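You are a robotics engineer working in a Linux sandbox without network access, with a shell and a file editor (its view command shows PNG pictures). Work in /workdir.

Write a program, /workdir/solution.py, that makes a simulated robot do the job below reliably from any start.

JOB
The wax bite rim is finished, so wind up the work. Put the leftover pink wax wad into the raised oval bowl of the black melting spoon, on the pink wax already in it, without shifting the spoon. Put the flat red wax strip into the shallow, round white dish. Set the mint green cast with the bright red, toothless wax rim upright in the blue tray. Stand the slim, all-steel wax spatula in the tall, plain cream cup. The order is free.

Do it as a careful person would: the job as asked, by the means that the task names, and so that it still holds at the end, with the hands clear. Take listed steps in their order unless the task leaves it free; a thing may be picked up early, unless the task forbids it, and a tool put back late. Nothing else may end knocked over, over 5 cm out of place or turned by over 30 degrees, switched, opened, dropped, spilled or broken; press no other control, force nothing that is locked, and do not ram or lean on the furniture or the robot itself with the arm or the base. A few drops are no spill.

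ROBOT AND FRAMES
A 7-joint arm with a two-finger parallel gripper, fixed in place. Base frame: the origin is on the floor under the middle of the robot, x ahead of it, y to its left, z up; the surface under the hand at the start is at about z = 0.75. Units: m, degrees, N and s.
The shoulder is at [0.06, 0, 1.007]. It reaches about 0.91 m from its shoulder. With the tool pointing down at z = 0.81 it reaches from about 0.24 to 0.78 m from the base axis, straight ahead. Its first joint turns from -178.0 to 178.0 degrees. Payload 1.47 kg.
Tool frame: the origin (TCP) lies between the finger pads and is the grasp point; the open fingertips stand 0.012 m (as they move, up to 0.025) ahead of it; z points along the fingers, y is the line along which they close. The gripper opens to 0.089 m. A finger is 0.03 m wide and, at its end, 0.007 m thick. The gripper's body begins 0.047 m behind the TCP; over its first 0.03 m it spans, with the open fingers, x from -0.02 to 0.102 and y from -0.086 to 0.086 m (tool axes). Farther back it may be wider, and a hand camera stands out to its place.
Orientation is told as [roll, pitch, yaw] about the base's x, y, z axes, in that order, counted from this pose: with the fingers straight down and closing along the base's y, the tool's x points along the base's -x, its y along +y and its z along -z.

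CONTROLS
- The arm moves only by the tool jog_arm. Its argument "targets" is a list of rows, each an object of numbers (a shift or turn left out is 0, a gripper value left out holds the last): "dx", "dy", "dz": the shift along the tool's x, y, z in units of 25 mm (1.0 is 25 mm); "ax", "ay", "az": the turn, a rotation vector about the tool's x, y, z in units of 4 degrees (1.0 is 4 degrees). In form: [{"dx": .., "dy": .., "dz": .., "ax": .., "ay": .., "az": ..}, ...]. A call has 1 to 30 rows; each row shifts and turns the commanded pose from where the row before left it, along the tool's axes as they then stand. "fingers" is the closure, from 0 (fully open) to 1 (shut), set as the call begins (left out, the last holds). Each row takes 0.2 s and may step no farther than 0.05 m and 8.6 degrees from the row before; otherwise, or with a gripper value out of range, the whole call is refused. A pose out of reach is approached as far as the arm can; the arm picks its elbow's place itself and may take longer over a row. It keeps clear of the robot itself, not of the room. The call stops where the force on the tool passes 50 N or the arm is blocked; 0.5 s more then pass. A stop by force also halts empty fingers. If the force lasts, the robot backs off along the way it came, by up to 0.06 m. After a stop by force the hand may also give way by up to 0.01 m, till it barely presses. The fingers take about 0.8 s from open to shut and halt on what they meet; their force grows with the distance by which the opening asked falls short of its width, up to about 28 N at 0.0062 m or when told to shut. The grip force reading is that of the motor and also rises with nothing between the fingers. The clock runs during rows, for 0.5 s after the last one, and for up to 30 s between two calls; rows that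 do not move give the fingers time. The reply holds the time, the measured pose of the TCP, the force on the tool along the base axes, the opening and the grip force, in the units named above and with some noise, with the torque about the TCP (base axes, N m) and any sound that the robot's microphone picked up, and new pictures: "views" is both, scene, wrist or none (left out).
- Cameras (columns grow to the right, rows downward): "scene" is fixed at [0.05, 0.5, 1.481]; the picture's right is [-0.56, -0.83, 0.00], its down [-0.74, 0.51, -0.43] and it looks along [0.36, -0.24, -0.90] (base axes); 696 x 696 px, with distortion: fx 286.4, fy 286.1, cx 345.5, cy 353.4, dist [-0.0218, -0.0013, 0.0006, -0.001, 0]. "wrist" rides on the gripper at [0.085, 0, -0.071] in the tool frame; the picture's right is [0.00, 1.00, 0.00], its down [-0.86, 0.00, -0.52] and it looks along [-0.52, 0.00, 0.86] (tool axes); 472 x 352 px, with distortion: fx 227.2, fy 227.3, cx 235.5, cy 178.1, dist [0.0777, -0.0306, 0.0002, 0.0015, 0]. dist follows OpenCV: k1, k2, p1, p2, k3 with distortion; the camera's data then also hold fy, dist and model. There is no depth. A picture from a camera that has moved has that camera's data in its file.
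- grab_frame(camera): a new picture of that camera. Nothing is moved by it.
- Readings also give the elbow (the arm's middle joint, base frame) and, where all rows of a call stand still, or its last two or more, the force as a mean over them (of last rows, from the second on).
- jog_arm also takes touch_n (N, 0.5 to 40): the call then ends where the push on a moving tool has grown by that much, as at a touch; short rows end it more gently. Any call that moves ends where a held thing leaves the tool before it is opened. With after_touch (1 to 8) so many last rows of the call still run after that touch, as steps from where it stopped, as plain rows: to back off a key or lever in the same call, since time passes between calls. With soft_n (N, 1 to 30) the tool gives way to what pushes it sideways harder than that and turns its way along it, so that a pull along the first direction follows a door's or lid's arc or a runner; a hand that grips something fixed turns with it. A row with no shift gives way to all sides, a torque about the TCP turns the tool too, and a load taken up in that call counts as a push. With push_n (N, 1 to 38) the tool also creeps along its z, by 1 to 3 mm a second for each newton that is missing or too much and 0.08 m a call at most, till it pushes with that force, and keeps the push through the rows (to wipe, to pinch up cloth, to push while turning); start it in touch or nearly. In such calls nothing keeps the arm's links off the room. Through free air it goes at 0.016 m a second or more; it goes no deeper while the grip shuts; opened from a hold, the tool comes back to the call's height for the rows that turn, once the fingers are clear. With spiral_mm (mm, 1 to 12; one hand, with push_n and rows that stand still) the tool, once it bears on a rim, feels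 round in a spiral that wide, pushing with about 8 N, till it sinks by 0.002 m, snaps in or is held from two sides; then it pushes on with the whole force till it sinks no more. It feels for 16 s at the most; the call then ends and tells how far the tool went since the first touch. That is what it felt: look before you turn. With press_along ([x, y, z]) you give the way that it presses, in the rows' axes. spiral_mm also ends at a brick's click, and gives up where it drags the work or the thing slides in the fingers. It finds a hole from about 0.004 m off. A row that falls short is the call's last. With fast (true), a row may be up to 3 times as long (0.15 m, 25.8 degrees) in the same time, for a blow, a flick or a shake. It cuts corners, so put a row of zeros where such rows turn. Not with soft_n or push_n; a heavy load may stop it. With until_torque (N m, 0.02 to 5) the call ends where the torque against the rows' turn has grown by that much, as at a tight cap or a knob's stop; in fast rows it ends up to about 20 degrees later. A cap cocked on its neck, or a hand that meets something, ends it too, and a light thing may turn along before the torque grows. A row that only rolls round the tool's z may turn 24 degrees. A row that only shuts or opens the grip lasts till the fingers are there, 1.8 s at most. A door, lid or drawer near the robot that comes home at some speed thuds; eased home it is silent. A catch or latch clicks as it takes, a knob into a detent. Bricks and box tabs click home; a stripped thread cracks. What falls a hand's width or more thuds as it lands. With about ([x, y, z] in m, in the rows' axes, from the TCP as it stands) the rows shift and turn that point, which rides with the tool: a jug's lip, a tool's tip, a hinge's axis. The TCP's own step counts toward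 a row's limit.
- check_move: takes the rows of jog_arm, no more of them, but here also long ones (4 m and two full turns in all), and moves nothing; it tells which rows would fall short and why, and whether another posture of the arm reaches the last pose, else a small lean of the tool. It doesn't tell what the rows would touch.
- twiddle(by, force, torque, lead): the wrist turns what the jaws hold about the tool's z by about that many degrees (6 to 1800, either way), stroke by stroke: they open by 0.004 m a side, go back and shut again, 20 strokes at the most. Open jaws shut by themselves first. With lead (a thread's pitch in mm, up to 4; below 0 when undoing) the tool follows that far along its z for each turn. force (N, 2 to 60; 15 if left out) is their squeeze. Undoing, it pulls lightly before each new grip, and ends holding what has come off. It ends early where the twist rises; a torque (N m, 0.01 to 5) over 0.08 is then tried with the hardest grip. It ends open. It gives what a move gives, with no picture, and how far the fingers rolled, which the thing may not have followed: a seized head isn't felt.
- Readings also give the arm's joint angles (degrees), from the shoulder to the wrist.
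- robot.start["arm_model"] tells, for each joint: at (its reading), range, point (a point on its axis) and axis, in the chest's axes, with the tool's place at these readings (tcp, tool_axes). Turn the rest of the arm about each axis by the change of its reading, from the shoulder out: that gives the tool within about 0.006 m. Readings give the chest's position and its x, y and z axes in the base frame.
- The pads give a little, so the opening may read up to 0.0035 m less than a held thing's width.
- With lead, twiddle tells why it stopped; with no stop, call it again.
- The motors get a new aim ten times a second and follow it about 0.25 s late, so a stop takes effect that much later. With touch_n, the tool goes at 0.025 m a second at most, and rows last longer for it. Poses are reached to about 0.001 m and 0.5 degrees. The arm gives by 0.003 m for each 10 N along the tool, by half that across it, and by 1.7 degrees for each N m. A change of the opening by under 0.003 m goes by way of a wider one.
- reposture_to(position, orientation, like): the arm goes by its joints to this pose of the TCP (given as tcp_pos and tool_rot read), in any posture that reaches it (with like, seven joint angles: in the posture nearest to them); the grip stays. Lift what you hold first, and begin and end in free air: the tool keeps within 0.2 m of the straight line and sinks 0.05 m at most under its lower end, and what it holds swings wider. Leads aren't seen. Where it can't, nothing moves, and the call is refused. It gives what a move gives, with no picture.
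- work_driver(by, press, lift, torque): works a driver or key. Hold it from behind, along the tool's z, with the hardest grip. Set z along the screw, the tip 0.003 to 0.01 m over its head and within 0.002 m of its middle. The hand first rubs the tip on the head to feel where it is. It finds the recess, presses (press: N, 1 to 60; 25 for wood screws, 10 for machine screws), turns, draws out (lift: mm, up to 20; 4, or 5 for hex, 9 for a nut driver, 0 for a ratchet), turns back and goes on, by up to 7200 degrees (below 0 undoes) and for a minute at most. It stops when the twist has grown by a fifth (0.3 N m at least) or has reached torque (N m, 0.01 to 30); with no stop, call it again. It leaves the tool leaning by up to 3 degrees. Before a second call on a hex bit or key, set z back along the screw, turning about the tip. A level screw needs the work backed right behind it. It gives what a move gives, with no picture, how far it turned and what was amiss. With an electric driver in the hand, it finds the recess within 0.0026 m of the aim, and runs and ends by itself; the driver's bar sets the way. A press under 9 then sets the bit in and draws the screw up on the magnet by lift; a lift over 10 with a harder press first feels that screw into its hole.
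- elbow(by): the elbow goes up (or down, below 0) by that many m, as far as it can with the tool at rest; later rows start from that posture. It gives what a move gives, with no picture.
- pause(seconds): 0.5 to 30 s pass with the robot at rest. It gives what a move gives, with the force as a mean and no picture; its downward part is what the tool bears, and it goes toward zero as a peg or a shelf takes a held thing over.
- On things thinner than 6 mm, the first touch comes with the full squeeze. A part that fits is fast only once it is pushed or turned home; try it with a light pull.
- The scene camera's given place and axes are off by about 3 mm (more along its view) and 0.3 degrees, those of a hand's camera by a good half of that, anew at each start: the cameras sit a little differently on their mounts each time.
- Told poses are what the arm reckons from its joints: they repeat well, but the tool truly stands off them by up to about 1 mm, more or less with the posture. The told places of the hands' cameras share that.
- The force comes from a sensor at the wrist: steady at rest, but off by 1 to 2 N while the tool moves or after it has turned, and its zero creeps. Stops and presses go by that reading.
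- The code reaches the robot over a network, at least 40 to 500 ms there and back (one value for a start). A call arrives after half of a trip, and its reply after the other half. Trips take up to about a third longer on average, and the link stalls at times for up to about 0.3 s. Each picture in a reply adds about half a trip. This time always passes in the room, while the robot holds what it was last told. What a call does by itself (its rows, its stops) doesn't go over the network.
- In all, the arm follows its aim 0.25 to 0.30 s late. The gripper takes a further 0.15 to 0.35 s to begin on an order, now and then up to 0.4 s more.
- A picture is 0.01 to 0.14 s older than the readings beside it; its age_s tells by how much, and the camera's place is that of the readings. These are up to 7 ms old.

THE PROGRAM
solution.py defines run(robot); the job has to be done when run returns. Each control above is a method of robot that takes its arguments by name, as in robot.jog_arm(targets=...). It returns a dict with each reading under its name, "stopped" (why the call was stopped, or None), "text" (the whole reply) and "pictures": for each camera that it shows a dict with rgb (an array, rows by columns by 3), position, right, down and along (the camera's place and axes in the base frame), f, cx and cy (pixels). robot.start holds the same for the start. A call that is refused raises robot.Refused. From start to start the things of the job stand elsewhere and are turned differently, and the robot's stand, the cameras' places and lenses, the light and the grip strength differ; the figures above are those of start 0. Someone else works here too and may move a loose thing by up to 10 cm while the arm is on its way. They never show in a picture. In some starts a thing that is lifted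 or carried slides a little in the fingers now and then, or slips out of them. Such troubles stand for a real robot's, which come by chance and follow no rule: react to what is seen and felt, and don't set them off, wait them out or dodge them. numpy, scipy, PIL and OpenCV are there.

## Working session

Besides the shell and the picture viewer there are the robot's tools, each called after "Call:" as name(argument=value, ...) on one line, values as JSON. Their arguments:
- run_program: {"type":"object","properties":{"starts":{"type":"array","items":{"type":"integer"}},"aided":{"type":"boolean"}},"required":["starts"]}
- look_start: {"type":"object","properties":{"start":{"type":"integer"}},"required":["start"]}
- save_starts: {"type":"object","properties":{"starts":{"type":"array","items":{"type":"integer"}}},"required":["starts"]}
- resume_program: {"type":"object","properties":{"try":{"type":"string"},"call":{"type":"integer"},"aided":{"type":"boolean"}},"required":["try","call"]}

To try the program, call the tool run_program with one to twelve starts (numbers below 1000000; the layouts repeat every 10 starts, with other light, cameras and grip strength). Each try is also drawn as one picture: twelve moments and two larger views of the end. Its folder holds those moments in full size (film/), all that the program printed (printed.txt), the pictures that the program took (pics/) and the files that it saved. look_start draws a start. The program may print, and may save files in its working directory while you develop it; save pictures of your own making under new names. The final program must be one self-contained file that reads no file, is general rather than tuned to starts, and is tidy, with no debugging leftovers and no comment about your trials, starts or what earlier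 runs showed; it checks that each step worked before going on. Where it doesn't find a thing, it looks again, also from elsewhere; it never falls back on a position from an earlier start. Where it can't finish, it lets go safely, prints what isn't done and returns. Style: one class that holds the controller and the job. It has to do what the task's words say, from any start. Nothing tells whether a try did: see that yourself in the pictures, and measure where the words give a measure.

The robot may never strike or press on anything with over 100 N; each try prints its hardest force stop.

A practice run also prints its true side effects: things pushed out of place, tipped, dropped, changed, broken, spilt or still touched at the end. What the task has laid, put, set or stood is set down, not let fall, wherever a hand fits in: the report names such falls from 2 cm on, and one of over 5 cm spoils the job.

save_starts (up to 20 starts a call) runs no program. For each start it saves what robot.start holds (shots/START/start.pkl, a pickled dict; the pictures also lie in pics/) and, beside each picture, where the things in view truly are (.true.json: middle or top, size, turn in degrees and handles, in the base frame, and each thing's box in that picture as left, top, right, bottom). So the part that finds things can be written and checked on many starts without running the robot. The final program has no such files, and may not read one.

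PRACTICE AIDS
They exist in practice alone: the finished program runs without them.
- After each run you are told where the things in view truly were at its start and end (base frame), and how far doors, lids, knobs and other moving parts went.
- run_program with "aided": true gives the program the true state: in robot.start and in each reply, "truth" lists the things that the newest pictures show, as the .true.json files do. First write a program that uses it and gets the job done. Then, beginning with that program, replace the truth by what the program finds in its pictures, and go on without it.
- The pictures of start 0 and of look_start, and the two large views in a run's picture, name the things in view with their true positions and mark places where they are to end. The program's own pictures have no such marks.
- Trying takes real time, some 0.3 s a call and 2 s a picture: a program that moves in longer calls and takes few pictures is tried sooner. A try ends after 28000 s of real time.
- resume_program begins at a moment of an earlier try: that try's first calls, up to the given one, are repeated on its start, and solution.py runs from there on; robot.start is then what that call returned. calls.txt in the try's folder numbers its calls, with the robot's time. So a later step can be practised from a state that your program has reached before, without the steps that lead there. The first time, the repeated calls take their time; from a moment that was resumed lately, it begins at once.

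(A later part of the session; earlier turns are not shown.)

```bash
cd /workdir; cat dev/p0_head.py dev/p1_geom.py dev/p2_motion.py
```

```text
"""Winds up the wax work at a dental bench: wad, strip, cast and spatula go to their places.

Lengths are in m and angles in degrees. A pose is (position, rotation matrix) of the TCP in the
base frame; a spot is (x, y, heading) of a thing on the bench.
"""
from itertools import product
from types import SimpleNamespace

import cv2
import numpy as np
from scipy.spatial.transform import Rotation

TABLE = 0.75
UP = np.array([0.0, 0.0, 1.0])

# The robot.
DOWN = np.diag([-1.0, 1.0, -1.0])
CAMERA = np.array([0.085, 0.0, -0.071])
FULL_GAP, FINGER_WIDTH, FINGER_THICKNESS = 0.0893, 0.03, 0.007
TIP_AT_GAP = ([0.0, 0.008, 0.022, 0.036, 0.049, 0.062, 0.076, 0.089],
              [0.0243, 0.0248, 0.025, 0.0245, 0.0229, 0.0203, 0.0168, 0.0121])
HAND_LENGTH, WRIST_OFFSET = 0.247, 0.076
WRIST_REACH, FULL_STRETCH = (0.17, 0.638), 0.646
MIDDLE_SPIN = 15     # the tool swivels half a turn to either side of this
PITCHES = (-42, 58)  # between these, neither the camera nor the back of the hand meets the bench
HOVER = 0.055        # height over the grasp for the last look
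RELEASE = 0.014      # by how much the fingers open to let go
LEAST_ROOM = 0.002   # between the hand and other things, in a grasp
AMPLE_ROOM = 0.015   # and on the way
HIDDEN = 0.008       # a line of sight with less room than this may be blocked
PINCH_COST = 5
ROUNDS, ATTEMPTS = 3, 6

# Things to move: size along and across the heading, and height; the fingertips' height in the grasp,
# the height that a pad must reach under to bite, the steepest pitch of the hand for carrying, and how
# far the thing may sag in the fingers without leaving them.
# A hold is the camera's side, counted from the thing's heading, the grip's shift toward that side,
# and a cost. Pinches are holds that only serve to draw a thing out of a tight spot. A skewed grip
# turns the thing straight as it shuts.
LOADS = {
    "cast": dict(
        goal="tray", size=(0.060, 0.063, 0.031), tips=0.005, bite=0.015, pitch=30, sag=0.02,
        skews=(0,),
        holds=[(90, 0, 0), (270, 0, 0), (0, -0.007, 0.7), (180, 0.007, 0.7)],
        pinches=[*product((90, 270), (-0.01, 0.01)), (0, -0.018), (180, 0.018)]),
    "strip": dict(
        goal="dish", size=(0.046, 0.012, 0.005), tips=0.0, bite=0.002, pitch=15, sag=0.0,
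        skews=(0, -12, 12, -24, 24),
        holds=[(side, shift, 70 * abs(shift)) for side in (0, 180) for shift in (0, -0.01, 0.01, -0.019, 0.019)],
        pinches=[*product((0, 180), (-0.028, 0.028)), *product((90, 270), (0, -0.006, 0.006, -0.012, 0.012))]),
    "wad": dict(
        goal="bowl", size=(0.040, 0.026, 0.020), tips=0.005, bite=0.009, pitch=15, sag=0.0,
        skews=(0, -15, 15),
        holds=[(0, 0, 0), (180, 0, 0), (90, 0, 4), (270, 0, 4)],
        pinches=[*product((0, 180), (-0.014, 0.014)), *product((90, 270), (-0.009, 0.009))]),
    "spatula": dict(
        goal="cup", size=(0.165, 0.006, 0.006), tips=0.0, bite=0.002, pitch=15, sag=0.0,
        skews=(0, -35, 35),
        holds=[(0, 0.04, 0), (180, 0.04, 0), (0, -0.04, 2.5), (180, -0.04, 2.5)],
        pinches=[*product((0, 180), (0, -0.02, 0.02, -0.055, 0.055))]),
}
# Where they go: heights of the floor and the rim over the bench, and the outer size.
GOALS = {
    "tray": dict(floor=0.004, rim=0.030, size=(0.160, 0.110)),
    "dish": dict(floor=0.003, rim=0.016, size=(0.093, 0.093)),
    "bowl": dict(floor=0.068, rim=0.074, size=(0.066, 0.041)),
    "cup": dict(floor=0.005, rim=0.095, size=(0.067, 0.067)),
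}
OFF_BENCH = {"wad", "spatula"}   # in their goals, these no longer lie flat at the bench's level
TIN_OFFSET, TIN_RADIUS, TIN_HEIGHT = 0.094, 0.034, 0.038

# Marks on the upright cast, in mm: toward its front, to its left, up.
CAST_RIM = [(-11, -23.5, 28), (-5, -22.5, 28), (1, -21, 28), (7, -18.5, 28), (13, -15, 28),
            (18, -10, 28), (21, -4, 28), (22, 2, 28), (21.5, 8, 28), (20, 13, 28), (3, 22, 27)]
CAST_MINT = [(-23, -23, 19), (-23, -11, 16), (-24, 0, 16), (-24, 11, 16), (-22, 22, 25), (-11, 22, 26)]
CAST_HALF_BASE = [(-29, 7), (-28, 20), (-20, 29), (-6, 30), (7, 29), (18, 24), (26, 15), (30, 5)]
CAST_PALATE = [(-10, -9, 19), (-11, 9, 19), (2, -6, 19), (2, 8, 19), (-5, 0, 19)]

# The median colour of a wide view of the room in true colours, in the channels of a view.
ROOM_COLOUR = (0.0, -0.02)

# A fit scores 1 where all of a thing's marks are seen as they should be.
FAINT, LIKELY, FOUND, SURE = 0.25, 0.42, 0.58, 0.8
THINGS = ("cast", "tray", "bowl", "cup", "dish", "wad", "strip", "spatula")   # the plainest first

# The open parts of the desk and of the bench before and beside it, counted from the middle of the
# desk's front edge: (left, right), (front, back).
DESK_LENGTH = 0.80
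WORK_AREAS = [((-0.85, 0.28), (-0.275, 0.21)), ((-0.85, 0.40), (0.0, 0.21)), ((-0.85, -0.40), (-0.275, 0.35))]
# What stands on and over the desk, likewise, with (bottom, top) and a radius added all round.
DESK_FITTINGS = {
    "lamp": ((0.062, 0.062), (0.168, 0.168), (0.0, 0.035), 0.043),
    "flame": ((0.062, 0.062), (0.168, 0.168), (0.0, 0.08), 0.012),
    "torch": ((0.32, 0.32), (0.103, 0.103), (0.0, 0.15), 0.028),
    "lighter": ((0.18, 0.25), (0.17, 0.30), (0.0, 0.015), 0.0),
    "left cases": ((-0.33, -0.04), (0.18, 0.50), (0.0, 0.05), 0.0),
    "middle cases": ((-0.04, 0.14), (0.22, 0.50), (0.0, 0.04), 0.0),
    "right cases": ((0.23, 0.40), (0.18, 0.50), (0.0, 0.08), 0.0),
    "piles": ((-0.40, 0.40), (0.27, 0.50), (0.0, 0.20), 0.0),
    "phone": ((-0.45, -0.32), (0.17, 0.50), (0.0, 0.16), 0.0),
    "shelf": ((-0.42, 0.42), (0.18, 0.50), (0.21, 0.80), 0.0),
    "post": ((0.38, 0.55), (0.17, 0.50), (0.0, 1.50), 0.0),
}


class WaxBench:
    """The controller and the job."""

    def __init__(self, robot):
        self.robot = robot
        self.state = robot.start
        self.shoulder = np.add(robot.start["chest position"], robot.start["arm_model"]["point"][0])
        self.tints = {"wrist": 0.0, "scene": 0.0}
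        self.mount_error = np.zeros(3)
        self.spots = {}         # where each thing was last seen
        self.placed = set()     # things seen in their goals
        self.released = set()   # things that have been in the hand
        self.fallen = set()     # things that have slipped out of it and have yet to be set down properly
        self.tumbled = None     # the cast's centre and axes while it is off its base
        self.load = None        # the thing in the hand
        self.grasp = None       # how it was taken

    # ------------------------------------------------------------------ geometry

    @staticmethod
    def wrap(angle):
        return (angle + 180) % 360 - 180

    @staticmethod
    def unit(heading):
        return np.array([np.cos(np.radians(heading)), np.sin(np.radians(heading)), 0.0])

    @staticmethod
    def heading(vector):
        return np.degrees(np.arctan2(vector[1], vector[0]))

    @staticmethod
    def apart(a, b):
        return np.hypot(a[0] - b[0], a[1] - b[1])

    @staticmethod
    def turn(rotation_vector):
        return Rotation.from_rotvec(rotation_vector, degrees=True).as_matrix()

    @staticmethod
    def point(spot, height=0.0):
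        return np.array([spot[0], spot[1], TABLE + height])

    @staticmethod
    def raised(pose, height):
        return pose[0] + UP * height, pose[1]

    @staticmethod
    def tip(gap):
        """How far the fingertips stand ahead of the TCP."""
        return np.interp(gap, *TIP_AT_GAP)

    def azimuth(self, point):
        return self.heading(point[:2] - self.shoulder[:2])

    def attitude(self, facing, lean=(0, 0, 0)):
        """The tool with its camera toward a heading and its fingers swung out along `lean`."""
        return self.turn(np.cross(lean, UP)) @ self.turn(UP * (facing - 180)) @ DOWN

    def facing_and_lean(self, rotation):
        axis = rotation[:, 2]
        lean = self.unit(self.heading(axis)) * np.degrees(np.arccos(np.clip(-axis[2], -1, 1)))
        return self.heading(self.turn(np.cross(UP, lean)) @ rotation[:, 0]), lean

    def spin(self, pose):
        """The tool's swivel from where its camera stands on the side away from the robot."""
        swivel = self.facing_and_lean(pose[1])[0] - self.azimuth(pose[0])
        return MIDDLE_SPIN + self.wrap(swivel - MIDDLE_SPIN)

    def wrist(self, pose):
        """The wrist's centre and the direction of its bending axis."""
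        axis = pose[1][:, 2]
        knuckle = pose[0] - HAND_LENGTH * axis
        across = np.cross(axis, self.shoulder - knuckle)
        across /= np.linalg.norm(across) + 1e-9
        return knuckle + WRIST_OFFSET * np.cross(across, axis), across

    def stretch(self, pose):
        return np.linalg.norm(self.wrist(pose)[0] - self.shoulder)

    def in_reach(self, pose):
        return WRIST_REACH[0] < self.stretch(pose) < WRIST_REACH[1]

    def unstretched(self, pose):
        """The pose with the fingers swung outward by as much as it takes to keep the elbow bent."""
        axis = np.cross(self.unit(self.azimuth(pose[0])), UP)
        leaned = ((pose[0], self.turn(lean * axis) @ pose[1]) for lean in range(40))
        return next((other for other in leaned if self.stretch(other) < FULL_STRETCH), pose)

    def on_desk(self, right, back, height=0.0):
        desk = self.spots["desk"]
        return self.point(desk, height) + right * self.unit(desk[2]) + back * self.unit(desk[2] + 90)

    def on_bench(self, places, margin=0.0):
        """Which places lie in the open part of the bench, by a margin."""
        desk = self.spots["desk"]
        right, back = np.moveaxis((places[..., :2] - desk[:2]) @ self.turn(UP * desk[2])[:2, :2], -1, 0)
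        return np.any([(a + margin < right) & (right < b - margin) & (c + margin < back) & (back < d - margin)
                       for (a, b), (c, d) in WORK_AREAS], axis=0)

    def lies_in(self, name, holder):
        """Whether a thing's outline is within the rim of the tray or the dish."""
        if holder not in self.spots or holder not in ("tray", "dish"):
            return False
        spot, middle = self.spots[name], self.spots[holder]
        outline = self.rings(LOADS[name]["size"], 2, [0], 0)[0] @ self.turn(UP * spot[2]).T + self.point(spot)
        local = ((outline - self.point(middle)) @ self.turn(UP * middle[2]))[:, :2] / GOALS[holder]["size"]
        return np.linalg.norm(local, np.inf if holder == "tray" else 2, axis=1).max() < 0.47

    def ground(self, name):
        """The height over the bench of what a thing lies on."""
        return sum(GOALS[holder]["floor"] for holder in ("tray", "dish") if self.lies_in(name, holder))

    # ------------------------------------------------------------------ clearance

    def obstacles(self, without=()):
        """Upright rounded boxes as rows of: centre (3), heading, half sizes (3), radius."""
        boxes, heaped = [], self.released - {self.load, *without}

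        def add(foot, heading, length, width, height, radius=0.0):
            boxes.append([*(foot + UP * height / 2), heading,
                          length / 2 - radius, width / 2 - radius, height / 2, radius])

        for name, spot in self.spots.items():
            if name in without or name == self.load or name in self.placed & OFF_BENCH:
                continue
            foot, along, across = self.point(spot), self.unit(spot[2]), self.unit(spot[2] + 90)
            if name == "desk":
                for right, back, height, radius in DESK_FITTINGS.values():
                    add(self.on_desk(np.mean(right), np.mean(back), height[0]), spot[2],
                        np.ptp(right) + 2 * radius, np.ptp(back) + 2 * radius, np.ptp(height), radius)
            elif name in LOADS:
                length, width, height = LOADS[name]["size"]
                add(foot, spot[2], length, width, width if name == "cast" and self.tumbled else height, width / 3)
            elif name == "tray":
                (length, width), rim = GOALS[name]["size"], GOALS[name]["rim"]
                for side in (-0.5, 0.5):
                    add(foot + side * (length - 0.008) * along, spot[2], 0.008, width, rim)
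                    add(foot + side * (width - 0.008) * across, spot[2], length, 0.008, rim)
            elif name == "dish":
                (width, _), rim = GOALS[name]["size"], GOALS[name]["rim"]
                for side in range(0, 360, 30):
                    add(foot + (width / 2 - 0.003) * self.unit(side), side, 0.006, width / 4, rim)
            elif name == "bowl":
                (length, width), rim = GOALS[name]["size"], GOALS[name]["rim"]
                heap = 0.016 * ("wad" in heaped)
                add(foot + UP * (rim - 0.016), spot[2], length, width, 0.016 + heap, width / 2)
                add(foot - 0.055 * along + UP * TIN_HEIGHT, spot[2], 0.055, 0.012, rim - TIN_HEIGHT)
                add(foot - TIN_OFFSET * along, 0, 2 * TIN_RADIUS, 2 * TIN_RADIUS, TIN_HEIGHT, TIN_RADIUS)
            else:
                (width, _), rim = GOALS[name]["size"], GOALS[name]["rim"]
                add(foot, 0, width, width, rim, width / 2)
                if "spatula" in heaped:
                    add(foot + UP * rim, 0, 0.13, 0.13, 0.075, 0.065)
        return np.reshape(boxes, (-1, 8))

    def hand_balls(self, gap):
        """The hand as rows of: centre (3) in the tool frame, radius."""
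        tip, pad = self.tip(gap), gap / 2
        balls = [(0, 0, -0.074, 0.028), (-0.043, 0, -0.102, 0.03), (0.092, 0, -0.085, 0.026),
                 (0.06, 0, -0.11, 0.015), (0, 0, -0.18, 0.05), (0, 0, -HAND_LENGTH, 0.052)]
        for side in (-1, 1):
            for x, (back, radius) in product((-0.011, 0, 0.011),
                                             ((0.004, 0.0045), (0.014, 0.006), (0.027, 0.007))):
                balls.append((x, side * (pad + radius), tip - back, radius))
            balls += [(0, side * (pad + 0.011), tip - 0.044, 0.016),
                      (0, side * (pad + 0.018), tip - 0.06, 0.018),
                      (0, side * (0.042 + 0.28 * gap), -0.066, 0.02),
                      (0, side * 0.027, -0.074, 0.028), (0, side * 0.02, -0.105, 0.036),
                      (0, side * 0.018, -0.14, 0.038)]
        return np.array(balls)

    def all_balls(self, sagged=False):
        """The hand with what it holds, or else at any opening."""
        if self.load:
            sag = 0, 0, sagged * LOADS[self.load]["sag"], 0
            return np.vstack([self.hand_balls(self.gap), self.load_balls(self.grasp) + sag])
        return np.vstack([self.hand_balls(FULL_GAP), self.hand_balls(0.02)])

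    @staticmethod
    def load_balls(grasp):
        """The thing as a grasp holds it, in the same form."""
        length, width, height = LOADS[grasp.name]["size"]
        radius = height / 2
        centre, axes = grasp.load_pose
        grid = product(np.linspace(-1, 1, int(length / height) + 1) * (length / 2 - radius),
                       (radius - width / 2, width / 2 - radius))
        return np.array([[*(centre + axes @ (x, y, 0)), radius] for x, y in grid])

    @staticmethod
    def outside(a, b):
        """The signed distance from a corner's solid, given the distances beyond its two faces."""
        return np.hypot(np.maximum(a, 0), np.maximum(b, 0)) + np.minimum(np.maximum(a, b), 0)

    def distances(self, points, boxes):
        """How far each point is beside each box, and how far over or under it."""
        x, y, z = np.moveaxis(points[..., None, :] - boxes[:, :3], -1, 0)
        cos, sin = np.cos(np.radians(boxes[:, 3])), np.sin(np.radians(boxes[:, 3]))
        level = self.outside(abs(x * cos + y * sin) - boxes[:, 4], abs(y * cos - x * sin) - boxes[:, 5])
        return level - boxes[:, 7], abs(z) - boxes[:, 6]

    def clearance(self, poses, balls, boxes):
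        """The least distance between the boxes and the balls, with the wrist, at these poses."""
        centres = []
        for pose in poses:
            wrist, across = self.wrist(pose)
            centres += [pose[0] + balls[:, :3] @ pose[1].T, wrist + np.outer((-0.06, 0, 0.06), across)]
        radii = np.tile(np.append(balls[:, 3], [0.052] * 3), len(poses))
        return (self.outside(*self.distances(np.vstack(centres), boxes)) - radii[:, None]).min(initial=np.inf)

    @staticmethod
    def headroom(poses, balls):
        """The least height of the balls over the bench."""
        return min((p[2] + balls[:, :3] @ r[2] - balls[:, 3]).min() for p, r in poses) - TABLE

    # ------------------------------------------------------------------ motion

    @property
    def pose(self):
        rotation = Rotation.from_euler("xyz", self.state["tool_rot"], degrees=True)
        return np.array(self.state["tcp_pos"]), rotation.as_matrix() @ DOWN

    @property
    def gap(self):
        return self.state["finger_gap"]

    @staticmethod
    def rows(poses):
        """The rows of jog_arm that lead from the first pose through the others."""
        rows = []
        for (p, r), (next_p, next_r) in zip(poses, poses[1:]):
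            shift = r.T @ (next_p - p) / 0.025
            turn = Rotation.from_matrix(r.T @ next_r).as_rotvec(degrees=True) / 4
            rows.append(dict(zip(("dx", "dy", "dz", "ax", "ay", "az"), map(float, (*shift, *turn)))))
        return rows

    def line(self, start, end, pace, near_sweep=0.0, bend=np.zeros((2, 3))):
        """Eased poses along a line; the tool swivels the way that is nearest near_sweep."""
        (facing, lean), (end_facing, end_lean) = (self.facing_and_lean(p[1]) for p in (start, end))
        sweep = near_sweep + self.wrap(end_facing - facing - near_sweep)
        knots = np.linspace(start[0], end[0], len(bend)) + bend
        steps = int(max(np.linalg.norm(np.diff(knots, axis=0), axis=1).sum() / 0.045,
                        (abs(sweep) + np.linalg.norm(end_lean - lean)) / 7.8) / pace) + 1
        positions, shares = self.spread(knots, 2 * steps + 1), np.linspace(0, 1, 2 * steps + 1)
        return [(positions[i], self.attitude(facing + shares[i] * sweep, lean + shares[i] * (end_lean - lean)))
                for i in (*range(1, 2 * steps, 2), 2 * steps)]

    def spin_now(self):
        by_joint = -self.state["joint angles"][6]
        return by_joint + self.wrap(self.spin(self.pose) - by_joint)

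    def harm(self, places):
        """What a fall of the load would cost at these places: nothing over the bare bench."""
        beside = self.distances(places, self.obstacles())[0].min(-1) - LOADS[self.load]["size"][1] / 2
        return self.ramp(beside, 0.035, -0.005) + ~self.on_bench(places, 0.06) + 3 * ~self.on_bench(places, 0.03)

    def detour(self, start, end):
        """The sideways bend that best keeps a load from passing over other things."""
        normal = self.unit(self.heading(end - start) + 90)
        bends = np.array([np.outer((0, a, (a + b) / 2, b, 0), normal)
                          for a, b in product(np.linspace(-0.18, 0.18, 13), repeat=2)])
        tracks = np.linspace(start, end, 41) + [self.spread(bend, 41) for bend in bends]
        radius = np.linalg.norm((tracks - self.shoulder)[..., :2], axis=2)
        risk = self.harm(tracks) + 3 * (radius > max(radius[0, 0], radius[0, -1], 0.62) + 0.01)
        lengths = np.linalg.norm(np.diff(tracks, axis=1), axis=2)
        return bends[(lengths * (1 + 10 * risk[:, 1:])).sum(1).argmin()]

    @staticmethod
    def spread(knots, count):
        """So many evenly spaced values along a chain of vectors."""
        shares = np.linspace(0, len(knots) - 1, count)
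        return np.transpose([np.interp(shares, range(len(knots)), values) for values in knots.T])

    def route(self, end):
        """The way up, and the way across and down to a pose, nowhere higher than the things call for."""
        start, pace = self.pose, 0.7 if self.load else 1.0
        sweep = self.spin(end) - self.spin_now() + self.wrap(self.azimuth(end[0]) - self.azimuth(start[0]))
        balls, sagged, boxes = self.all_balls(), self.all_balls(sagged=True), self.obstacles()

        def room(pose):
            slack = WRIST_REACH[1] + 0.02 - self.stretch(pose)
            return min(self.clearance([pose], sagged, boxes), self.headroom([pose], balls), slack, AMPLE_ROOM)

        def lift(pose):
            rises = np.linspace(0, 0.55, 24) ** 2 if room(pose) < AMPLE_ROOM else [0]
            return max(rises, key=lambda rise: room(self.raised(pose, rise)) - 0.01 * rise)

        lowest = TABLE + (0.05 if all(goal in self.spots for goal in GOALS) else 0.22)
        first, last = (self.raised(pose, max(0.0, lowest - pose[0][2])) for pose in (start, end))
        inward = np.outer((0, -0.7, -1, -0.7, 0), self.unit(self.azimuth((start[0] + end[0]) / 2)))
        bends, paths = [self.detour(start[0], end[0])] if self.load else [], []
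        for bend in bends + [0 * inward, 0.05 * inward, 0.1 * inward]:
            path = [first] + self.line(first, last, pace, sweep, bend)
            steps = abs(np.subtract.outer(range(len(path)), range(len(path))))
            lifts, heights = np.array([(lift(pose), pose[0][2]) for pose in path]).T
            # The arm cuts corners, so a pose's neighbours are lifted too, though not over its height.
            shared = np.minimum(lifts, lifts + heights - heights[:, None]) - 0.02 * np.maximum(steps - 2, 0)
            path = [*map(self.raised, path, shared.max(1))]
            paths.append((min(map(room, path)), path))
            if paths[-1][0] > 0.8 * AMPLE_ROOM:
                break
        path = max(paths, key=lambda rated: rated[0])[1]
        rise = self.line(start, path[0], pace) if path[0][0][2] > start[0][2] + 0.001 else []
        sink = self.line(path[-1], end, pace) if path[-1][0][2] > end[0][2] + 0.001 else []
        return rise, path[1:] + sink

    def jog(self, rows, **options):
        """One call of jog_arm. Where the fingers have met, the load is taken to lie under the hand."""
        self.state = self.robot.jog_arm(targets=rows, **options)
        if self.load and self.gap < 0.001:
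            self.note_slip()
            self.lose_load()

    def note_slip(self):
        print(f"Lost the hold on the {self.load}; it will be taken up anew.")
        self.fallen.add(self.load)

    def lose_load(self):
        (position, rotation), (centre, axes) = self.pose, self.grasp.load_pose
        self.spots[self.load] = np.append((position + rotation @ centre)[:2], self.heading(rotation @ axes[:, 0]))
        self.released.add(self.load)
        self.load = None

    def follow(self, poses, **options):
        """Runs through the poses. Returns whether the last one was reached with nothing amiss."""
        rows, load = [], self.load
        for row in self.rows([self.pose, *map(self.unstretched, poses)]):
            parts = int(max(np.linalg.norm([row[k + a] for a in "xyz"]) for k in "da") / 1.99) + 1
            rows += [{key: value / parts for key, value in row.items()}] * parts
        for first in range(0, len(rows), 30):
            self.jog(rows[first:first + 30], **options)
            if self.state["stopped"] or self.load != load:
                return False
        return self.miss(poses[-1]) < 0.012

    def miss(self, pose, here=None):
        """How far the tool is off a pose, with a turn counted at a hand's length."""
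        here = here or self.pose
        angle = Rotation.from_matrix(here[1].T @ pose[1]).magnitude()
        return max(np.linalg.norm(here[0] - pose[0]), 0.1 * angle)

    def slide(self, pose, pace=0.5, **options):
        return self.follow(self.line(self.pose, pose, pace), **options)

    def shift(self, vector, pace=0.5, **options):
        return self.slide((self.pose[0] + vector, self.pose[1]), pace, **options)

    def travel(self, pose, gap=FULL_GAP):
        """Goes to a pose by a free route. An empty hand opens to the gap once it has risen."""
        rise, onward = self.route(pose)
        if self.load or abs(self.gap - gap) < 0.003:
            return self.follow(rise + onward)
        return (not rise or self.follow(rise)) and self.follow(onward, fingers=self.closure(gap))

    def can_travel(self, pose, onward):
        path = sum(self.route(pose), [])
        path = path[::-(len(path) // 28 + 1)][::-1] + [onward]
        return "would fall short" not in self.robot.check_move(targets=self.rows([self.pose] + path))

    def lookout(self, azimuth, radius=0.52):
        """A high pose, clear of everything, from which the hand camera overlooks the bench."""
        rotation = self.attitude(azimuth, 30 * self.unit(azimuth))
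        return self.point(self.shoulder, 0.43) + radius * self.unit(azimuth) - rotation @ CAMERA, rotation

    def right_posture(self):
        """Where the elbow has drifted aside or the wrist has flipped, undoes that high over the bench."""
        azimuth, joints = self.azimuth(self.pose[0]), self.state["joint angles"]
        if abs(joints[2]) > 55 or abs(joints[4]) > 100:
            position, rotation = self.lookout(azimuth)
            self.travel((position, rotation))
            angles = Rotation.from_matrix(rotation @ DOWN).as_euler("xyz", degrees=True)
            try:
                self.state = self.robot.reposture_to(position=position.tolist(), orientation=angles.tolist(),
                                                     like=[float(azimuth), -20, 0, 125, 0, 45, 0])
            except self.robot.Refused:
                self.state = self.robot.elbow(by=0.2)

    def feel(self, vector, force, step=0.0015):
        """Creeps along a vector. Returns whether it ended at a touch."""
        position, rotation = self.pose
        count = int(np.linalg.norm(vector) / step) + 1
        self.follow([(position + vector * (i + 1) / count, rotation) for i in range(count)], touch_n=force)
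        return bool(self.state["stopped"])

    @staticmethod
    def closure(gap):
        return float(np.clip(1 - gap / FULL_GAP, 0, 1))

    def set_gap(self, gap):
        """Moves the fingers and waits till they rest."""
        self.jog([{}] * 3, fingers=self.closure(gap))
        for _ in range(4):
            before = self.gap
            self.jog([{}])
            if abs(self.gap - before) < 0.0006:
                break
```

```bash
cd /workdir; cat dev/p3_vision.py
```

```text
    # ------------------------------------------------------------------ pictures

    def make_view(self, camera, blind_parts=()):
        """(projection matrix, image) of the last picture, with lens and tint corrected and parts blanked out.

        The image's channels are logarithms, so that shadows and exposure hardly matter:
        of the brightness, of red over green and of blue over green.
        """
        picture = self.state["pictures"][camera]
        lens = np.array([[picture["f"], 0, picture["cx"]],
                         [0, picture.get("fy", picture["f"]), picture["cy"]], [0, 0, 1]])
        axes = np.array([picture["right"], picture["down"], picture["along"]])
        eye = picture["position"] + self.pose[1] @ self.mount_error * (camera == "wrist")
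        matrix = lens @ np.column_stack([axes, -axes @ eye])
        rgb = cv2.GaussianBlur(np.asarray(picture["rgb"], np.float32), (0, 0), 0.5)
        red, green, blue = np.moveaxis(np.log(rgb + 8), 2, 0)
        maps = cv2.initUndistortRectifyMap(lens, np.asarray(picture.get("dist", [0.0] * 5), float),
                                           None, lens, red.shape[::-1], cv2.CV_32FC1)
        image = cv2.remap(np.dstack([(red + green + blue) / 3, red - green, blue - green]),
                          *maps, cv2.INTER_LINEAR, borderValue=[np.nan] * 3)
        image[..., 1:] -= self.tints[camera]
        for part in blind_parts:
            pixels = self.project(matrix, self.pose[0] + part @ self.pose[1].T)
            cv2.fillConvexPoly(image, cv2.convexHull(pixels.astype(np.int32)), [np.nan] * 3)
        return matrix, image

    def balance(self, camera, views):
        """Learns a camera's tint from wide views, and returns them with it taken out."""
        tint = np.nanmedian([image[..., 1:] for _, image in views], axis=(0, 1, 2)) - ROOM_COLOUR
        self.tints[camera] += tint
        for _, image in views:
            image[..., 1:] -= tint
        return views

    def blind_parts(self):
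        """Corners, in the tool frame, of what blocks the hand camera's sight."""
        pad, tip = self.gap / 2, self.tip(self.gap)
        knuckle = [(pad - 0.002, tip - 0.048), (pad + 0.026, tip - 0.048)]
        outlines = (knuckle + [(pad - 0.002, tip + 0.002), (pad + 0.01, tip + 0.002)],
                    knuckle + [(0.003, -0.05), (0.06 + 0.55 * pad, -0.05)])
        parts = [np.array([(x, side * y, z) for x in (-0.018, 0.018) for y, z in outline])
                 for outline in outlines for side in (-1, 1)]
        if self.load:
            centre, axes = self.grasp.load_pose
            corners = np.array(list(product((-0.5, 0.5), repeat=3))) * np.add(LOADS[self.load]["size"], 0.006)
            parts.append(centre + corners @ axes.T)
        return parts

    def snap(self, camera="wrist"):
        """A new view, taken once the arm has come to rest."""
        self.jog([{}], views=camera)
        return self.make_view(camera, self.blind_parts() if camera == "wrist" else ())

    @staticmethod
    def project(matrix, points):
        scaled = points @ matrix[:, :3].T + matrix[:, 3]
        return np.clip(scaled[..., :2] / np.maximum(scaled[..., 2:], 1e-6), -5000, 5000)

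    @staticmethod
    def eye(view):
        return -np.linalg.solve(view[0][:, :3], view[0][:, 3])

    def cast_rays(self, view, pixels, height):
        """Where the rays through these pixels meet the level at a height over the bench."""
        rays = np.column_stack([pixels, np.ones(len(pixels))]) @ np.linalg.inv(view[0][:, :3]).T
        eye = self.eye(view)
        return (eye + rays * (TABLE + height - eye[2]) / np.minimum(rays[:, 2:], -1e-6))[:, :2]

    def sample(self, view, points):
        """The three channels at an array of rows of points; NaN where they aren't in sight."""
        pixels = self.project(view[0], points).astype(np.float32)
        values = cv2.remap(view[1], pixels, None, cv2.INTER_LINEAR, borderValue=[np.nan] * 3)
        return np.moveaxis(values, 2, 0)

    def probe(self, view, spots, marks):
        """The three channels at a thing's marks (in its own frame), for each spot that it may have."""
        x, y, z = np.reshape(marks, (-1, 3)).T
        cos, sin = np.cos(np.radians(spots[:, 2:])), np.sin(np.radians(spots[:, 2:]))
        points = np.stack([spots[:, :1] + x * cos - y * sin, spots[:, 1:2] + x * sin + y * cos,
                           TABLE + z + 0 * cos], axis=-1)
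        return self.sample(view, points).reshape(3, len(spots), *np.shape(marks)[:-1])

    @staticmethod
    def rings(size, squareness, offsets, height, count=20):
        """Marks round an oval (squareness 2) or a box, by offset from its edge and by direction."""
        angles = (np.arange(count) + 0.5) * 2 * np.pi / count
        rays = np.column_stack([np.cos(angles), np.sin(angles)])
        edge = rays / np.linalg.norm(rays, squareness, axis=1, keepdims=True)
        normals = np.sign(edge) * abs(edge) ** (squareness - 1) / size[:2]
        normals /= np.linalg.norm(normals, axis=1, keepdims=True)
        marks = edge * size[:2] / 2 + np.multiply.outer(offsets, normals)
        return np.dstack([marks, np.full(marks.shape[:2], height)])

    @staticmethod
    def ramp(value, zero, one):
        return np.clip((value - zero) / (one - zero), 0, 1)

    @staticmethod
    def seen_mean(values, axis, unseen=np.nan):
        count = np.isfinite(values).sum(axis, keepdims=True)
        return np.where(count, np.nansum(values, axis, keepdims=True) / np.maximum(count, 1), unseen)

    @staticmethod
    def wax(colour):
        """High for red and salmon; nil for grey, for the orange wood and for the lilac mat."""
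        return np.maximum(colour[1] - np.maximum(1.6 * colour[2], -1.2 * colour[2] - 0.02), 0)

    def mint(self, colour):
        return self.ramp(-colour[1] - 2 * np.maximum(colour[2], 0), 0.11, 0.2)

    def blue(self, colour):
        return self.ramp(np.minimum(colour[2], -colour[1]), 0.05, 0.14)

    def grey(self, colour):
        return self.ramp(np.hypot(colour[1], colour[2]), 0.25, 0.13)

    # ------------------------------------------------------------------ what things look like
    # Each method rates, for each spot, a row of marks: 1 if as expected, NaN if out of sight.

    def rate_wax(self, view, spots, marks):
        colour = self.probe(view, spots, marks)
        wax, lighter = self.wax(colour), colour[0] - self.seen_mean(colour[0, :, -1:], 2)
        level = self.seen_mean(wax[:, 0], 1)
        glare = self.ramp(lighter, 0.2, 0.45) * self.ramp(self.seen_mean(wax[:, 1:3], (1, 2)), 0.03, 0.08)
        filled = np.maximum(self.ramp(wax / np.maximum(level, 0.16)[:, None], 0.2, 0.8),
                            glare * self.ramp(level, 0.3, 0.2)[:, None])
        return filled[:, :3].mean(1) - filled[:, 3:].mean(1), level

    def rate_wad(self, view, spots):
        marks = self.rings((0.040, 0.027), 2.7, (-0.008, -0.004, -0.002, 0.002, 0.0045, 0.008), 0.011)
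        edge, level = self.rate_wax(view, spots, marks)
        return edge * self.ramp(level, 0.8, 0.62) * self.ramp(level, 0.12, 0.24)

    def rate_strip(self, view, spots):
        marks = self.rings(LOADS["strip"]["size"], 12, (-0.004, -0.003, -0.0015, 0.0015, 0.003, 0.006), 0.004)
        return self.rate_wax(view, spots, marks)[0]

    def rate_cast(self, view, spots):
        spread = np.array([(0, 0, 0), (3, 0, 0), (-3, 0, 0), (0, 3, 0), (0, -3, 0)])[:, None]
        rim, mint, palate = (self.probe(view, spots, (spread + marks) / 1000)
                             for marks in (CAST_RIM, CAST_MINT, CAST_PALATE))
        parts = [self.ramp(self.wax(rim), 0.15, 0.5).mean(1), self.mint(mint).mean(1),
                 self.ramp(np.minimum(palate[1], palate[2]), 0.1, 0.22).mean(1)]
        weakest = np.min([self.seen_mean(part, 1, 1.0) for part in parts], axis=0)
        return np.hstack(parts) * self.ramp(weakest, -0.3, 0.4)

    def lined(self, colour):
        """How far the edges run lengthwise, for each second cross-section of a band of marks."""
        slopes = np.diff(colour)
        slopes[1] *= 2
        a = slopes[:, :, 2::2]
        alike = [(2 * a * b).sum((0, 3)) / ((a * a + b * b).sum((0, 3)) + 0.008)
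                 for b in (slopes[:, :, 1::2], slopes[:, :, :-1:2])]
        return self.ramp(np.minimum(*alike), 0.1, 0.8)

    def rate_standing(self, view, spots):
        """The spatula as it leans out of the cup: a thin line unlike both its flanks."""
        marks = [[(0.36 * z, y, z) for y in np.linspace(-0.0056, 0.0056, 9)] for z in np.linspace(0, 0.114, 46)]
        colour = self.probe(view, spots, marks).reshape(3, len(spots), -1, 2, 9).mean(3)
        left, right = (colour[:, :, 1::2, 3:6] - colour[:, :, 1::2, flank, None] for flank in (0, -1))
        unlike = self.ramp((left * right).sum(0).max(-1), 0.004, 0.04)
        return unlike * (0.3 + 0.7 * self.lined(colour)) * self.grey(colour)[:, 1::2, 4]

    def rate_spatula(self, view, spots):
        """Long parallel edges that end where they should, along a grey shaft with a gleam on top."""
        marks = [[(x, y, 0.0035) for y in np.linspace(-0.0056, 0.0056, 9)] for x in np.linspace(-0.1, 0.1, 101)]
        colour = self.probe(view, spots, marks)
        lined = self.lined(colour)
        beyond = self.seen_mean(lined[:, :5], 1, 0.4) + self.seen_mean(lined[:, -5:], 1, 0.4)
        light, red, blue = colour[:, :, 24:76].reshape(3, len(spots), 4, 13, 9).mean(3)
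        shine = light - red
        gleam = shine[..., 3:6].max(-1) - np.maximum(shine[..., :4].min(-1), shine[..., 5:].min(-1))
        tint = np.hypot(red, blue)[..., 3:6].mean(-1)
        border = np.hypot(red[..., 0] - red[..., -1], blue[..., 0] - blue[..., -1])
        steel = self.ramp(gleam, 0.0, 0.06) * self.ramp(tint, 0.24, 0.14) * self.ramp(border, 0.3, 0.15)
        polish = self.seen_mean(0.3 * np.minimum(gleam, 0.3) - 0.5 * tint, 1)
        return (lined[:, 6:44] - 0.25 * beyond + polish) * self.ramp(self.seen_mean(steel, 1), 0.1, 0.9)

    def rate_tray(self, view, spots):
        rim, size = GOALS["tray"]["rim"], np.array(GOALS["tray"]["size"])
        offsets = -0.012, -0.005, -0.002, 0.002, 0.005, 0.012
        blue = np.minimum(self.blue(self.probe(view, spots, self.rings(size, 14, offsets, rim, 32))),
                          self.blue(self.probe(view, spots, self.rings(size - 0.008, 14, offsets, 0.004, 32))))
        return blue[:, :3].mean(1) - blue[:, 3:].mean(1)

    def rate_dish(self, view, spots):
        spec = GOALS["dish"]
        marks = self.rings(spec["size"], 2, (-0.018, -0.01, -0.0015, 0.002, 0.005), spec["rim"], 24)
        colour = self.probe(view, spots, marks)
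        white = colour[0] - 1.5 * np.hypot(colour[1], colour[2])
        step = white[:, 2:3] - white[:, 3:]
        edge = 0.75 * self.ramp(step, 0, 0.15).mean(1) + 0.25 * self.ramp(step[:, 0], 0, 0.8)
        brighter = self.seen_mean(white[:, :2].mean(1) - white[:, 4], 1)
        return edge * self.grey(colour)[:, :2].mean(1) * self.ramp(brighter, -0.05, 0.1)

    def rate_cup(self, view, spots):
        """A thin pale ring round a shaded hollow."""
        spec = GOALS["cup"]
        marks = self.rings(spec["size"], 2, (-0.02, -0.007, -0.002, 0.003), spec["rim"], 24)
        colour = self.probe(view, spots, marks)
        deep, wall, rim, outside = np.moveaxis(colour[0], 1, 0)
        ring = (0.35 * self.ramp(rim - wall, -0.03, 0.1) + 0.45 * self.ramp(rim - outside, -0.03, 0.12)
                + 0.2 * self.ramp(2 * rim - wall - outside, 0, 1.2))
        hollow = self.ramp(self.seen_mean(rim - deep, 1), 0.0, 0.25)
        return ring * self.grey(colour)[:, :3].min(1) * hollow

    def rate_bowl(self, view, spots):
        """Pink wax in a black oval, with the pale tin that bears the spoon behind it."""
        wax = self.probe(view, spots, self.rings((0.053, 0.032), 2, (-0.008, -0.003, -0.0015), 0.068))
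        rim = self.probe(view, spots, self.rings((0.053, 0.032), 2, (0.0015, 0.003), 0.07))
        pink = self.ramp(wax[1, :, :2], 0.03, 0.12) * self.ramp(wax[2, :, :2], -0.2, -0.08)
        framed = self.ramp(wax[0, :, 1:].mean(1) - rim[0].mean(1), 0.0, 0.8)
        tin = self.probe(view, spots, self.rings([2 * TIN_RADIUS] * 2, 2, (-0.016, -0.003, 0.005), TIN_HEIGHT, 12)
                         - (TIN_OFFSET, 0, 0))
        pale = self.ramp(tin[0, :, :2] - tin[0, :, 2:], 0.0, 0.4).mean(1) * self.grey(tin)[:, 0]
        return pink.mean(1) * (0.2 + 0.8 * framed) * (0.5 + 0.55 * self.seen_mean(pale, 1, 0.5))

    def rate_desk(self, view, spots):
        """A light, warm top against the dull bench and floor: wood at both ends, a mat between."""
        end, insets = DESK_LENGTH / 2, np.array([0.003, 0.012, 0.03])
        edge = [[(a, inset, 0) for a in np.linspace(-0.37, 0.37, 20)]
                + [(side * (end - inset), b, 0) for side in (-1, 1) for b in np.linspace(0.02, 0.16, 7)]
                for inset in (*insets, *-insets)]
        light, red, _ = self.probe(view, spots, edge)
        warm = red + 0.25 * light
        wood, mat = (self.probe(view, spots, list(product(rights, (0.025, 0.08, 0.14), [0])))
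                     for rights in ((-0.36, -0.25, 0.27, 0.36), (-0.17, -0.05, 0.1, 0.2)))
        (right, _), (back, _), _, radius = DESK_FITTINGS["lamp"]
        lamp = self.probe(view, spots, self.rings([2 * radius] * 2, 2, (-0.003, -0.007, 0.002, 0.007), 0.012)
                          + (right, back, 0))[0]
        return np.hstack([self.ramp(warm[:, :3] - warm[:, 3:], 0.05, 0.25).mean(1),
                          self.ramp(lamp[:, 2:] - lamp[:, :2], 0.1, 0.5).mean(1),
                          self.ramp(np.minimum(wood[1] + 0.05, -wood[2]), 0.08, 0.2),
                          self.ramp(np.minimum(mat[1], mat[2] + 0.03), -0.03, 0.04)])

    # ------------------------------------------------------------------ finding things

    def score(self, name, views, spots, share=0.7):
        """How well each spot fits the views; it counts less if under this share of marks is in sight."""
        scores = []
        for chunk in np.array_split(spots, len(spots) // 2000 + 1):
            rates = np.array([getattr(self, "rate_" + name)(view, chunk) for view in views])
            in_sight = np.isfinite(rates).any(0).mean(1)
            scores.append(self.seen_mean(rates, (0, 2), 0.0).ravel() * np.minimum(in_sight / share, 1))
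        return np.concatenate(scores)

    def fit(self, name, views, spot, share=0.7):
        """Climbs from a spot to the best one near it: (score, spot)."""
        step, turn = {"desk": (0.01, 2), "tray": (0.006, 6), "spatula": (0.002, 1.5),
                      "dish": (0.002, 0), "cup": (0.002, 0)}.get(name, (0.002, 6))
        moves = np.array(list(product((0, -1, 1), repeat=3))) * (step, step, turn)
        if name == "spatula":
            moves = np.vstack([moves, np.outer(np.arange(-12, 13, 3), (step, 0, 0))])
        for scale in (1, 0.5, 0.25):
            for _ in range(8):
                nearby = spot + scale * moves @ self.turn(UP * spot[2]).T
                scores = self.score(name, views, nearby, share)
                spot = nearby[scores.argmax()]
                if scores.argmax() == 0:
                    break
        return scores.max(), spot

    def guesses(self, name, view):
        """Spots worth rating, by what the view shows at them."""
        colour = np.moveaxis(view[1], 2, 0)
        if name == "spatula":
            return self.line_guesses(view)
        # Each: the pixels that may be its middle, their height, the grid's pitch and the headings.
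        likely, height, pitch, headings = {
            "wad": (self.wax(colour) > 0.2, 0.011, 0.004, range(0, 180, 30)),
            "strip": (self.wax(colour) > 0.1, 0.004, 0.004, range(0, 180, 15)),
            "cast": (np.minimum(colour[1], colour[2]) > 0.2, 0.019, 0.005, range(0, 360, 20)),
            "bowl": (self.wax(colour) > 0.15, 0.068, 0.004, range(0, 360, 20)),
            "tray": (self.blue(colour) > 0.5, 0.03, 0.012, range(0, 180, 15)),
            "dish": (self.grey(colour) > 0.5, 0.016, 0.004, [0]),
            "cup": (self.grey(colour) > 0.5, 0.095, 0.003, [0]),
            "desk": (np.isfinite(colour[0]), 0.0, 0.035, range(0, 360, 10))}[name]
        if name in ("tray", "dish"):
            likely |= colour[1] > 0.2
        places = self.cast_rays(view, np.argwhere(likely)[:, ::-1], height)
        places = places[np.linalg.norm(places - self.shoulder[:2], axis=1) < 0.95]
        cells = np.unique(np.round(places / pitch) @ (1, 1j)) * pitch
        return np.column_stack([np.repeat(cells.real, len(headings)), np.repeat(cells.imag, len(headings)),
                                np.tile(headings, len(cells))])

    def line_guesses(self, view):
        """Spots along the straight edges in a view."""
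        light = np.nan_to_num((view[1][..., 0] - 3.2) * 105).clip(0, 255).astype(np.uint8)
        lines = cv2.createLineSegmentDetector(scale=1.0).detect(light)[0]
        spots = []
        if lines is not None:
            for a, b in self.cast_rays(view, lines.reshape(-1, 2), 0.0035).reshape(-1, 2, 2):
                if 0.02 < np.linalg.norm(b - a) < 0.18:
                    heading = self.heading(b - a)
                    spots += [np.append((a + b) / 2, heading) + x * self.unit(heading) + y * self.unit(heading + 90)
                              for x in np.linspace(-0.06, 0.06, 9) for y in (-0.002, 0, 0.002)]
        return np.reshape(spots, (-1, 3))

    def sight_room(self, name, eye, spots):
        """By how much the line of sight to a thing clears the other things, for each spot."""
        height = GOALS[name]["rim"] if name in GOALS else LOADS[name]["size"][2]
        tops = np.reshape(spots, (-1, 3)) * (1, 1, 0) + UP * (TABLE + height)
        rays = eye - tops
        lines = tops + np.minimum(np.arange(0, 0.1, 0.008)[:, None, None] / rays[:, 2:], 1) * rays
        boxes = self.obstacles(without=[name, "tray", "dish", *(LOADS if name in GOALS else ())])
        boxes = boxes[boxes[:, 2] < TABLE + GOALS["cup"]["rim"]]
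        return self.outside(*self.distances(lines, boxes)).min((0, 2), initial=1)

    def plausible(self, name, view, spots):
        """Which spots lie on the open bench, and neither in nor behind another thing."""
        if name == "desk":
            return abs(self.wrap(spots[:, 2] + 90 - self.heading((spots - self.shoulder).T))) < 65
        return (self.sight_room(name, self.eye(view), spots) > -0.002) & self.on_bench(spots)

    def search(self, name, views):
        """The best fit of a thing, near its last spot if it has one: (score, spot)."""
        last = self.spots.get(name)
        best = (0.0, None) if last is None else self.fit(name, views, last)
        if best[0] and not any(self.plausible(name, view, best[1][None]) for view in views):
            best = 0.0, None
        lead = 0.15 * (best[0] > FOUND)
        for view in views:
            spots = self.guesses(name, view)
            if last is not None:
                spots = spots[np.linalg.norm((spots - last)[:, :2], axis=1) < 0.16]
            elif name != "desk":
                spots = spots[self.on_bench(spots)]
            if not len(spots):
                continue
            scores = self.score(name, [view], spots)
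            leading = np.argsort(-scores)[:400]
            spots, scores = spots[leading], scores[leading] * self.plausible(name, view, spots[leading])
            for _ in range(4):
                if scores.max() < 0.25:
                    break
                guess = spots[scores.argmax()]
                scores[np.linalg.norm((spots - guess)[:, :2], axis=1) < 0.02] = 0
                score, spot = self.fit(name, views, guess)
                if score > best[0] + lead and self.plausible(name, view, spot[None])[0]:
                    best, lead = (score, spot), 0
        return best

    def sight(self, name, views, least=FOUND):
        """Notes a thing's spot if the views show it well enough, and returns whether they do."""
        score, spot = self.search(name, views)
        if score > least:
            self.spots[name] = spot
        return score > least

    @staticmethod
    def cast_marks():
        """Marks all over the cast as rows of: place (3) from its middle, outward direction (3), 1 for wax."""
        base = np.array([(x, side * y, 0) for x, y in CAST_HALF_BASE for side in (-1, 1)])
        wall, outward = np.multiply(CAST_RIM, (1.2, 1.2, 1)), np.array([1, 1, 0]) / 30
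        parts = [(base + UP, base * outward, 0), (base + 12 * UP, base * outward, 0), (0.8 * base, -UP, 0),
                 (CAST_MINT, UP, 0), (CAST_RIM + CAST_PALATE, UP, 1), (wall, wall * outward, 1)]
        middle = UP * LOADS["cast"]["size"][2] / 2
        return np.array([(*(place / 1000 - middle), *normal, waxen) for places, normals, waxen in parts
                         for place, normal in zip(*np.broadcast_arrays(places, normals))])

    def score_tumbled(self, view, centres, rotations):
        """How well the cast fits at each pose, by its colours and by their absence round its outline."""
        marks, sight = self.cast_marks(), self.eye(view) - centres.mean(0)
        points = centres[:, None] + marks[:, :3] @ rotations.swapaxes(1, 2)
        spokes = self.rings((2, 2), 2, [0], 0)[0, :, :2] @ np.linalg.svd([sight])[2][1:]
        outline = np.take_along_axis(points, (points @ spokes.T).argmax(1)[..., None], 1)
        colour = self.sample(view, np.hstack([points, outline + 0.004 * spokes]))
        red = self.ramp(np.maximum(self.wax(colour), np.minimum(colour[1], colour[2])), 0.15, 0.3)
        bleached = self.ramp(colour[0], 5.2, 5.4) * self.ramp(-colour[1] - np.maximum(colour[2], 0), 0.015, 0.05)
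        masks = [red, np.maximum(self.mint(colour), bleached), self.ramp(colour[0], 4.1, 3.7)]
        (red, mint, dark), beyond = np.split(np.nan_to_num(masks, nan=0.2), [len(marks)], axis=2)
        facing = self.ramp(sight / np.linalg.norm(sight) @ rotations @ marks[:, 3:6].T, 0.0, 0.5)
        matched = facing * np.where(marks[:, 6], red, mint) + (1 - facing) * (red + mint)
        return np.maximum(matched, 0.4 * dark).mean(1) * (1 - 0.8 * beyond[:2].sum(0).mean(1))

    def cast_pose(self, views):
        """The best fit of the cast near its last spot, however it lies: (score, centre, axes)."""
        random = np.random.default_rng(0)

        def best_near(fit, spread, twist, count):
            noise = random.uniform(-1, 1, (2, count, 3)) * (np.arange(count) > 0)[:, None]
            centres, rotations = fit[1] + spread * noise[0], self.turn(twist * noise[1]) @ fit[2]
            scores = np.mean([self.score_tumbled(view, centres, rotations) for view in views], axis=0)
            return scores.max(), centres[scores.argmax()], rotations[scores.argmax()]

        rough = best_near((0, self.point(self.spots["cast"], 0.025), np.eye(3)), (0.16, 0.16, 0), 180, 4000)
        fits = [best_near(rough, 0.012, 180, 300) for _ in range(24)]
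        for stage, twist in enumerate(np.geomspace(35, 3, 22)):
            fits = sorted(fits, key=lambda fit: -fit[0])[:24 - stage]
            fits = [best_near(fit, twist / 4000, twist, 100) for fit in fits]
        return max(fits, key=lambda fit: fit[0])

    def bowl_is_heaped(self, view):
        """Whether the salmon wad covers the bluer pink of the wax in the bowl."""
        marks = self.rings((0.053, 0.032), 2, (-0.009, -0.006, 0.012, 0.02), 0.07)
        colour = self.probe(view, self.spots["bowl"][None], marks).reshape(3, 2, -1)
        _, red, blue = np.subtract(*np.nanmedian(colour, axis=2).T)
        return blue < 0.13 * red

    def cup_is_used(self, view):
        """Whether the spatula is seen leaning out of the cup, to whichever side."""
        spots = [(*(self.spots["cup"] + aside * self.unit(heading + 90))[:2], heading)
                 for heading in range(0, 360, 4) for aside in np.linspace(-0.012, 0.012, 9)]
        return self.score("standing", [view], np.array(spots), 1.0).max() > LIKELY
```

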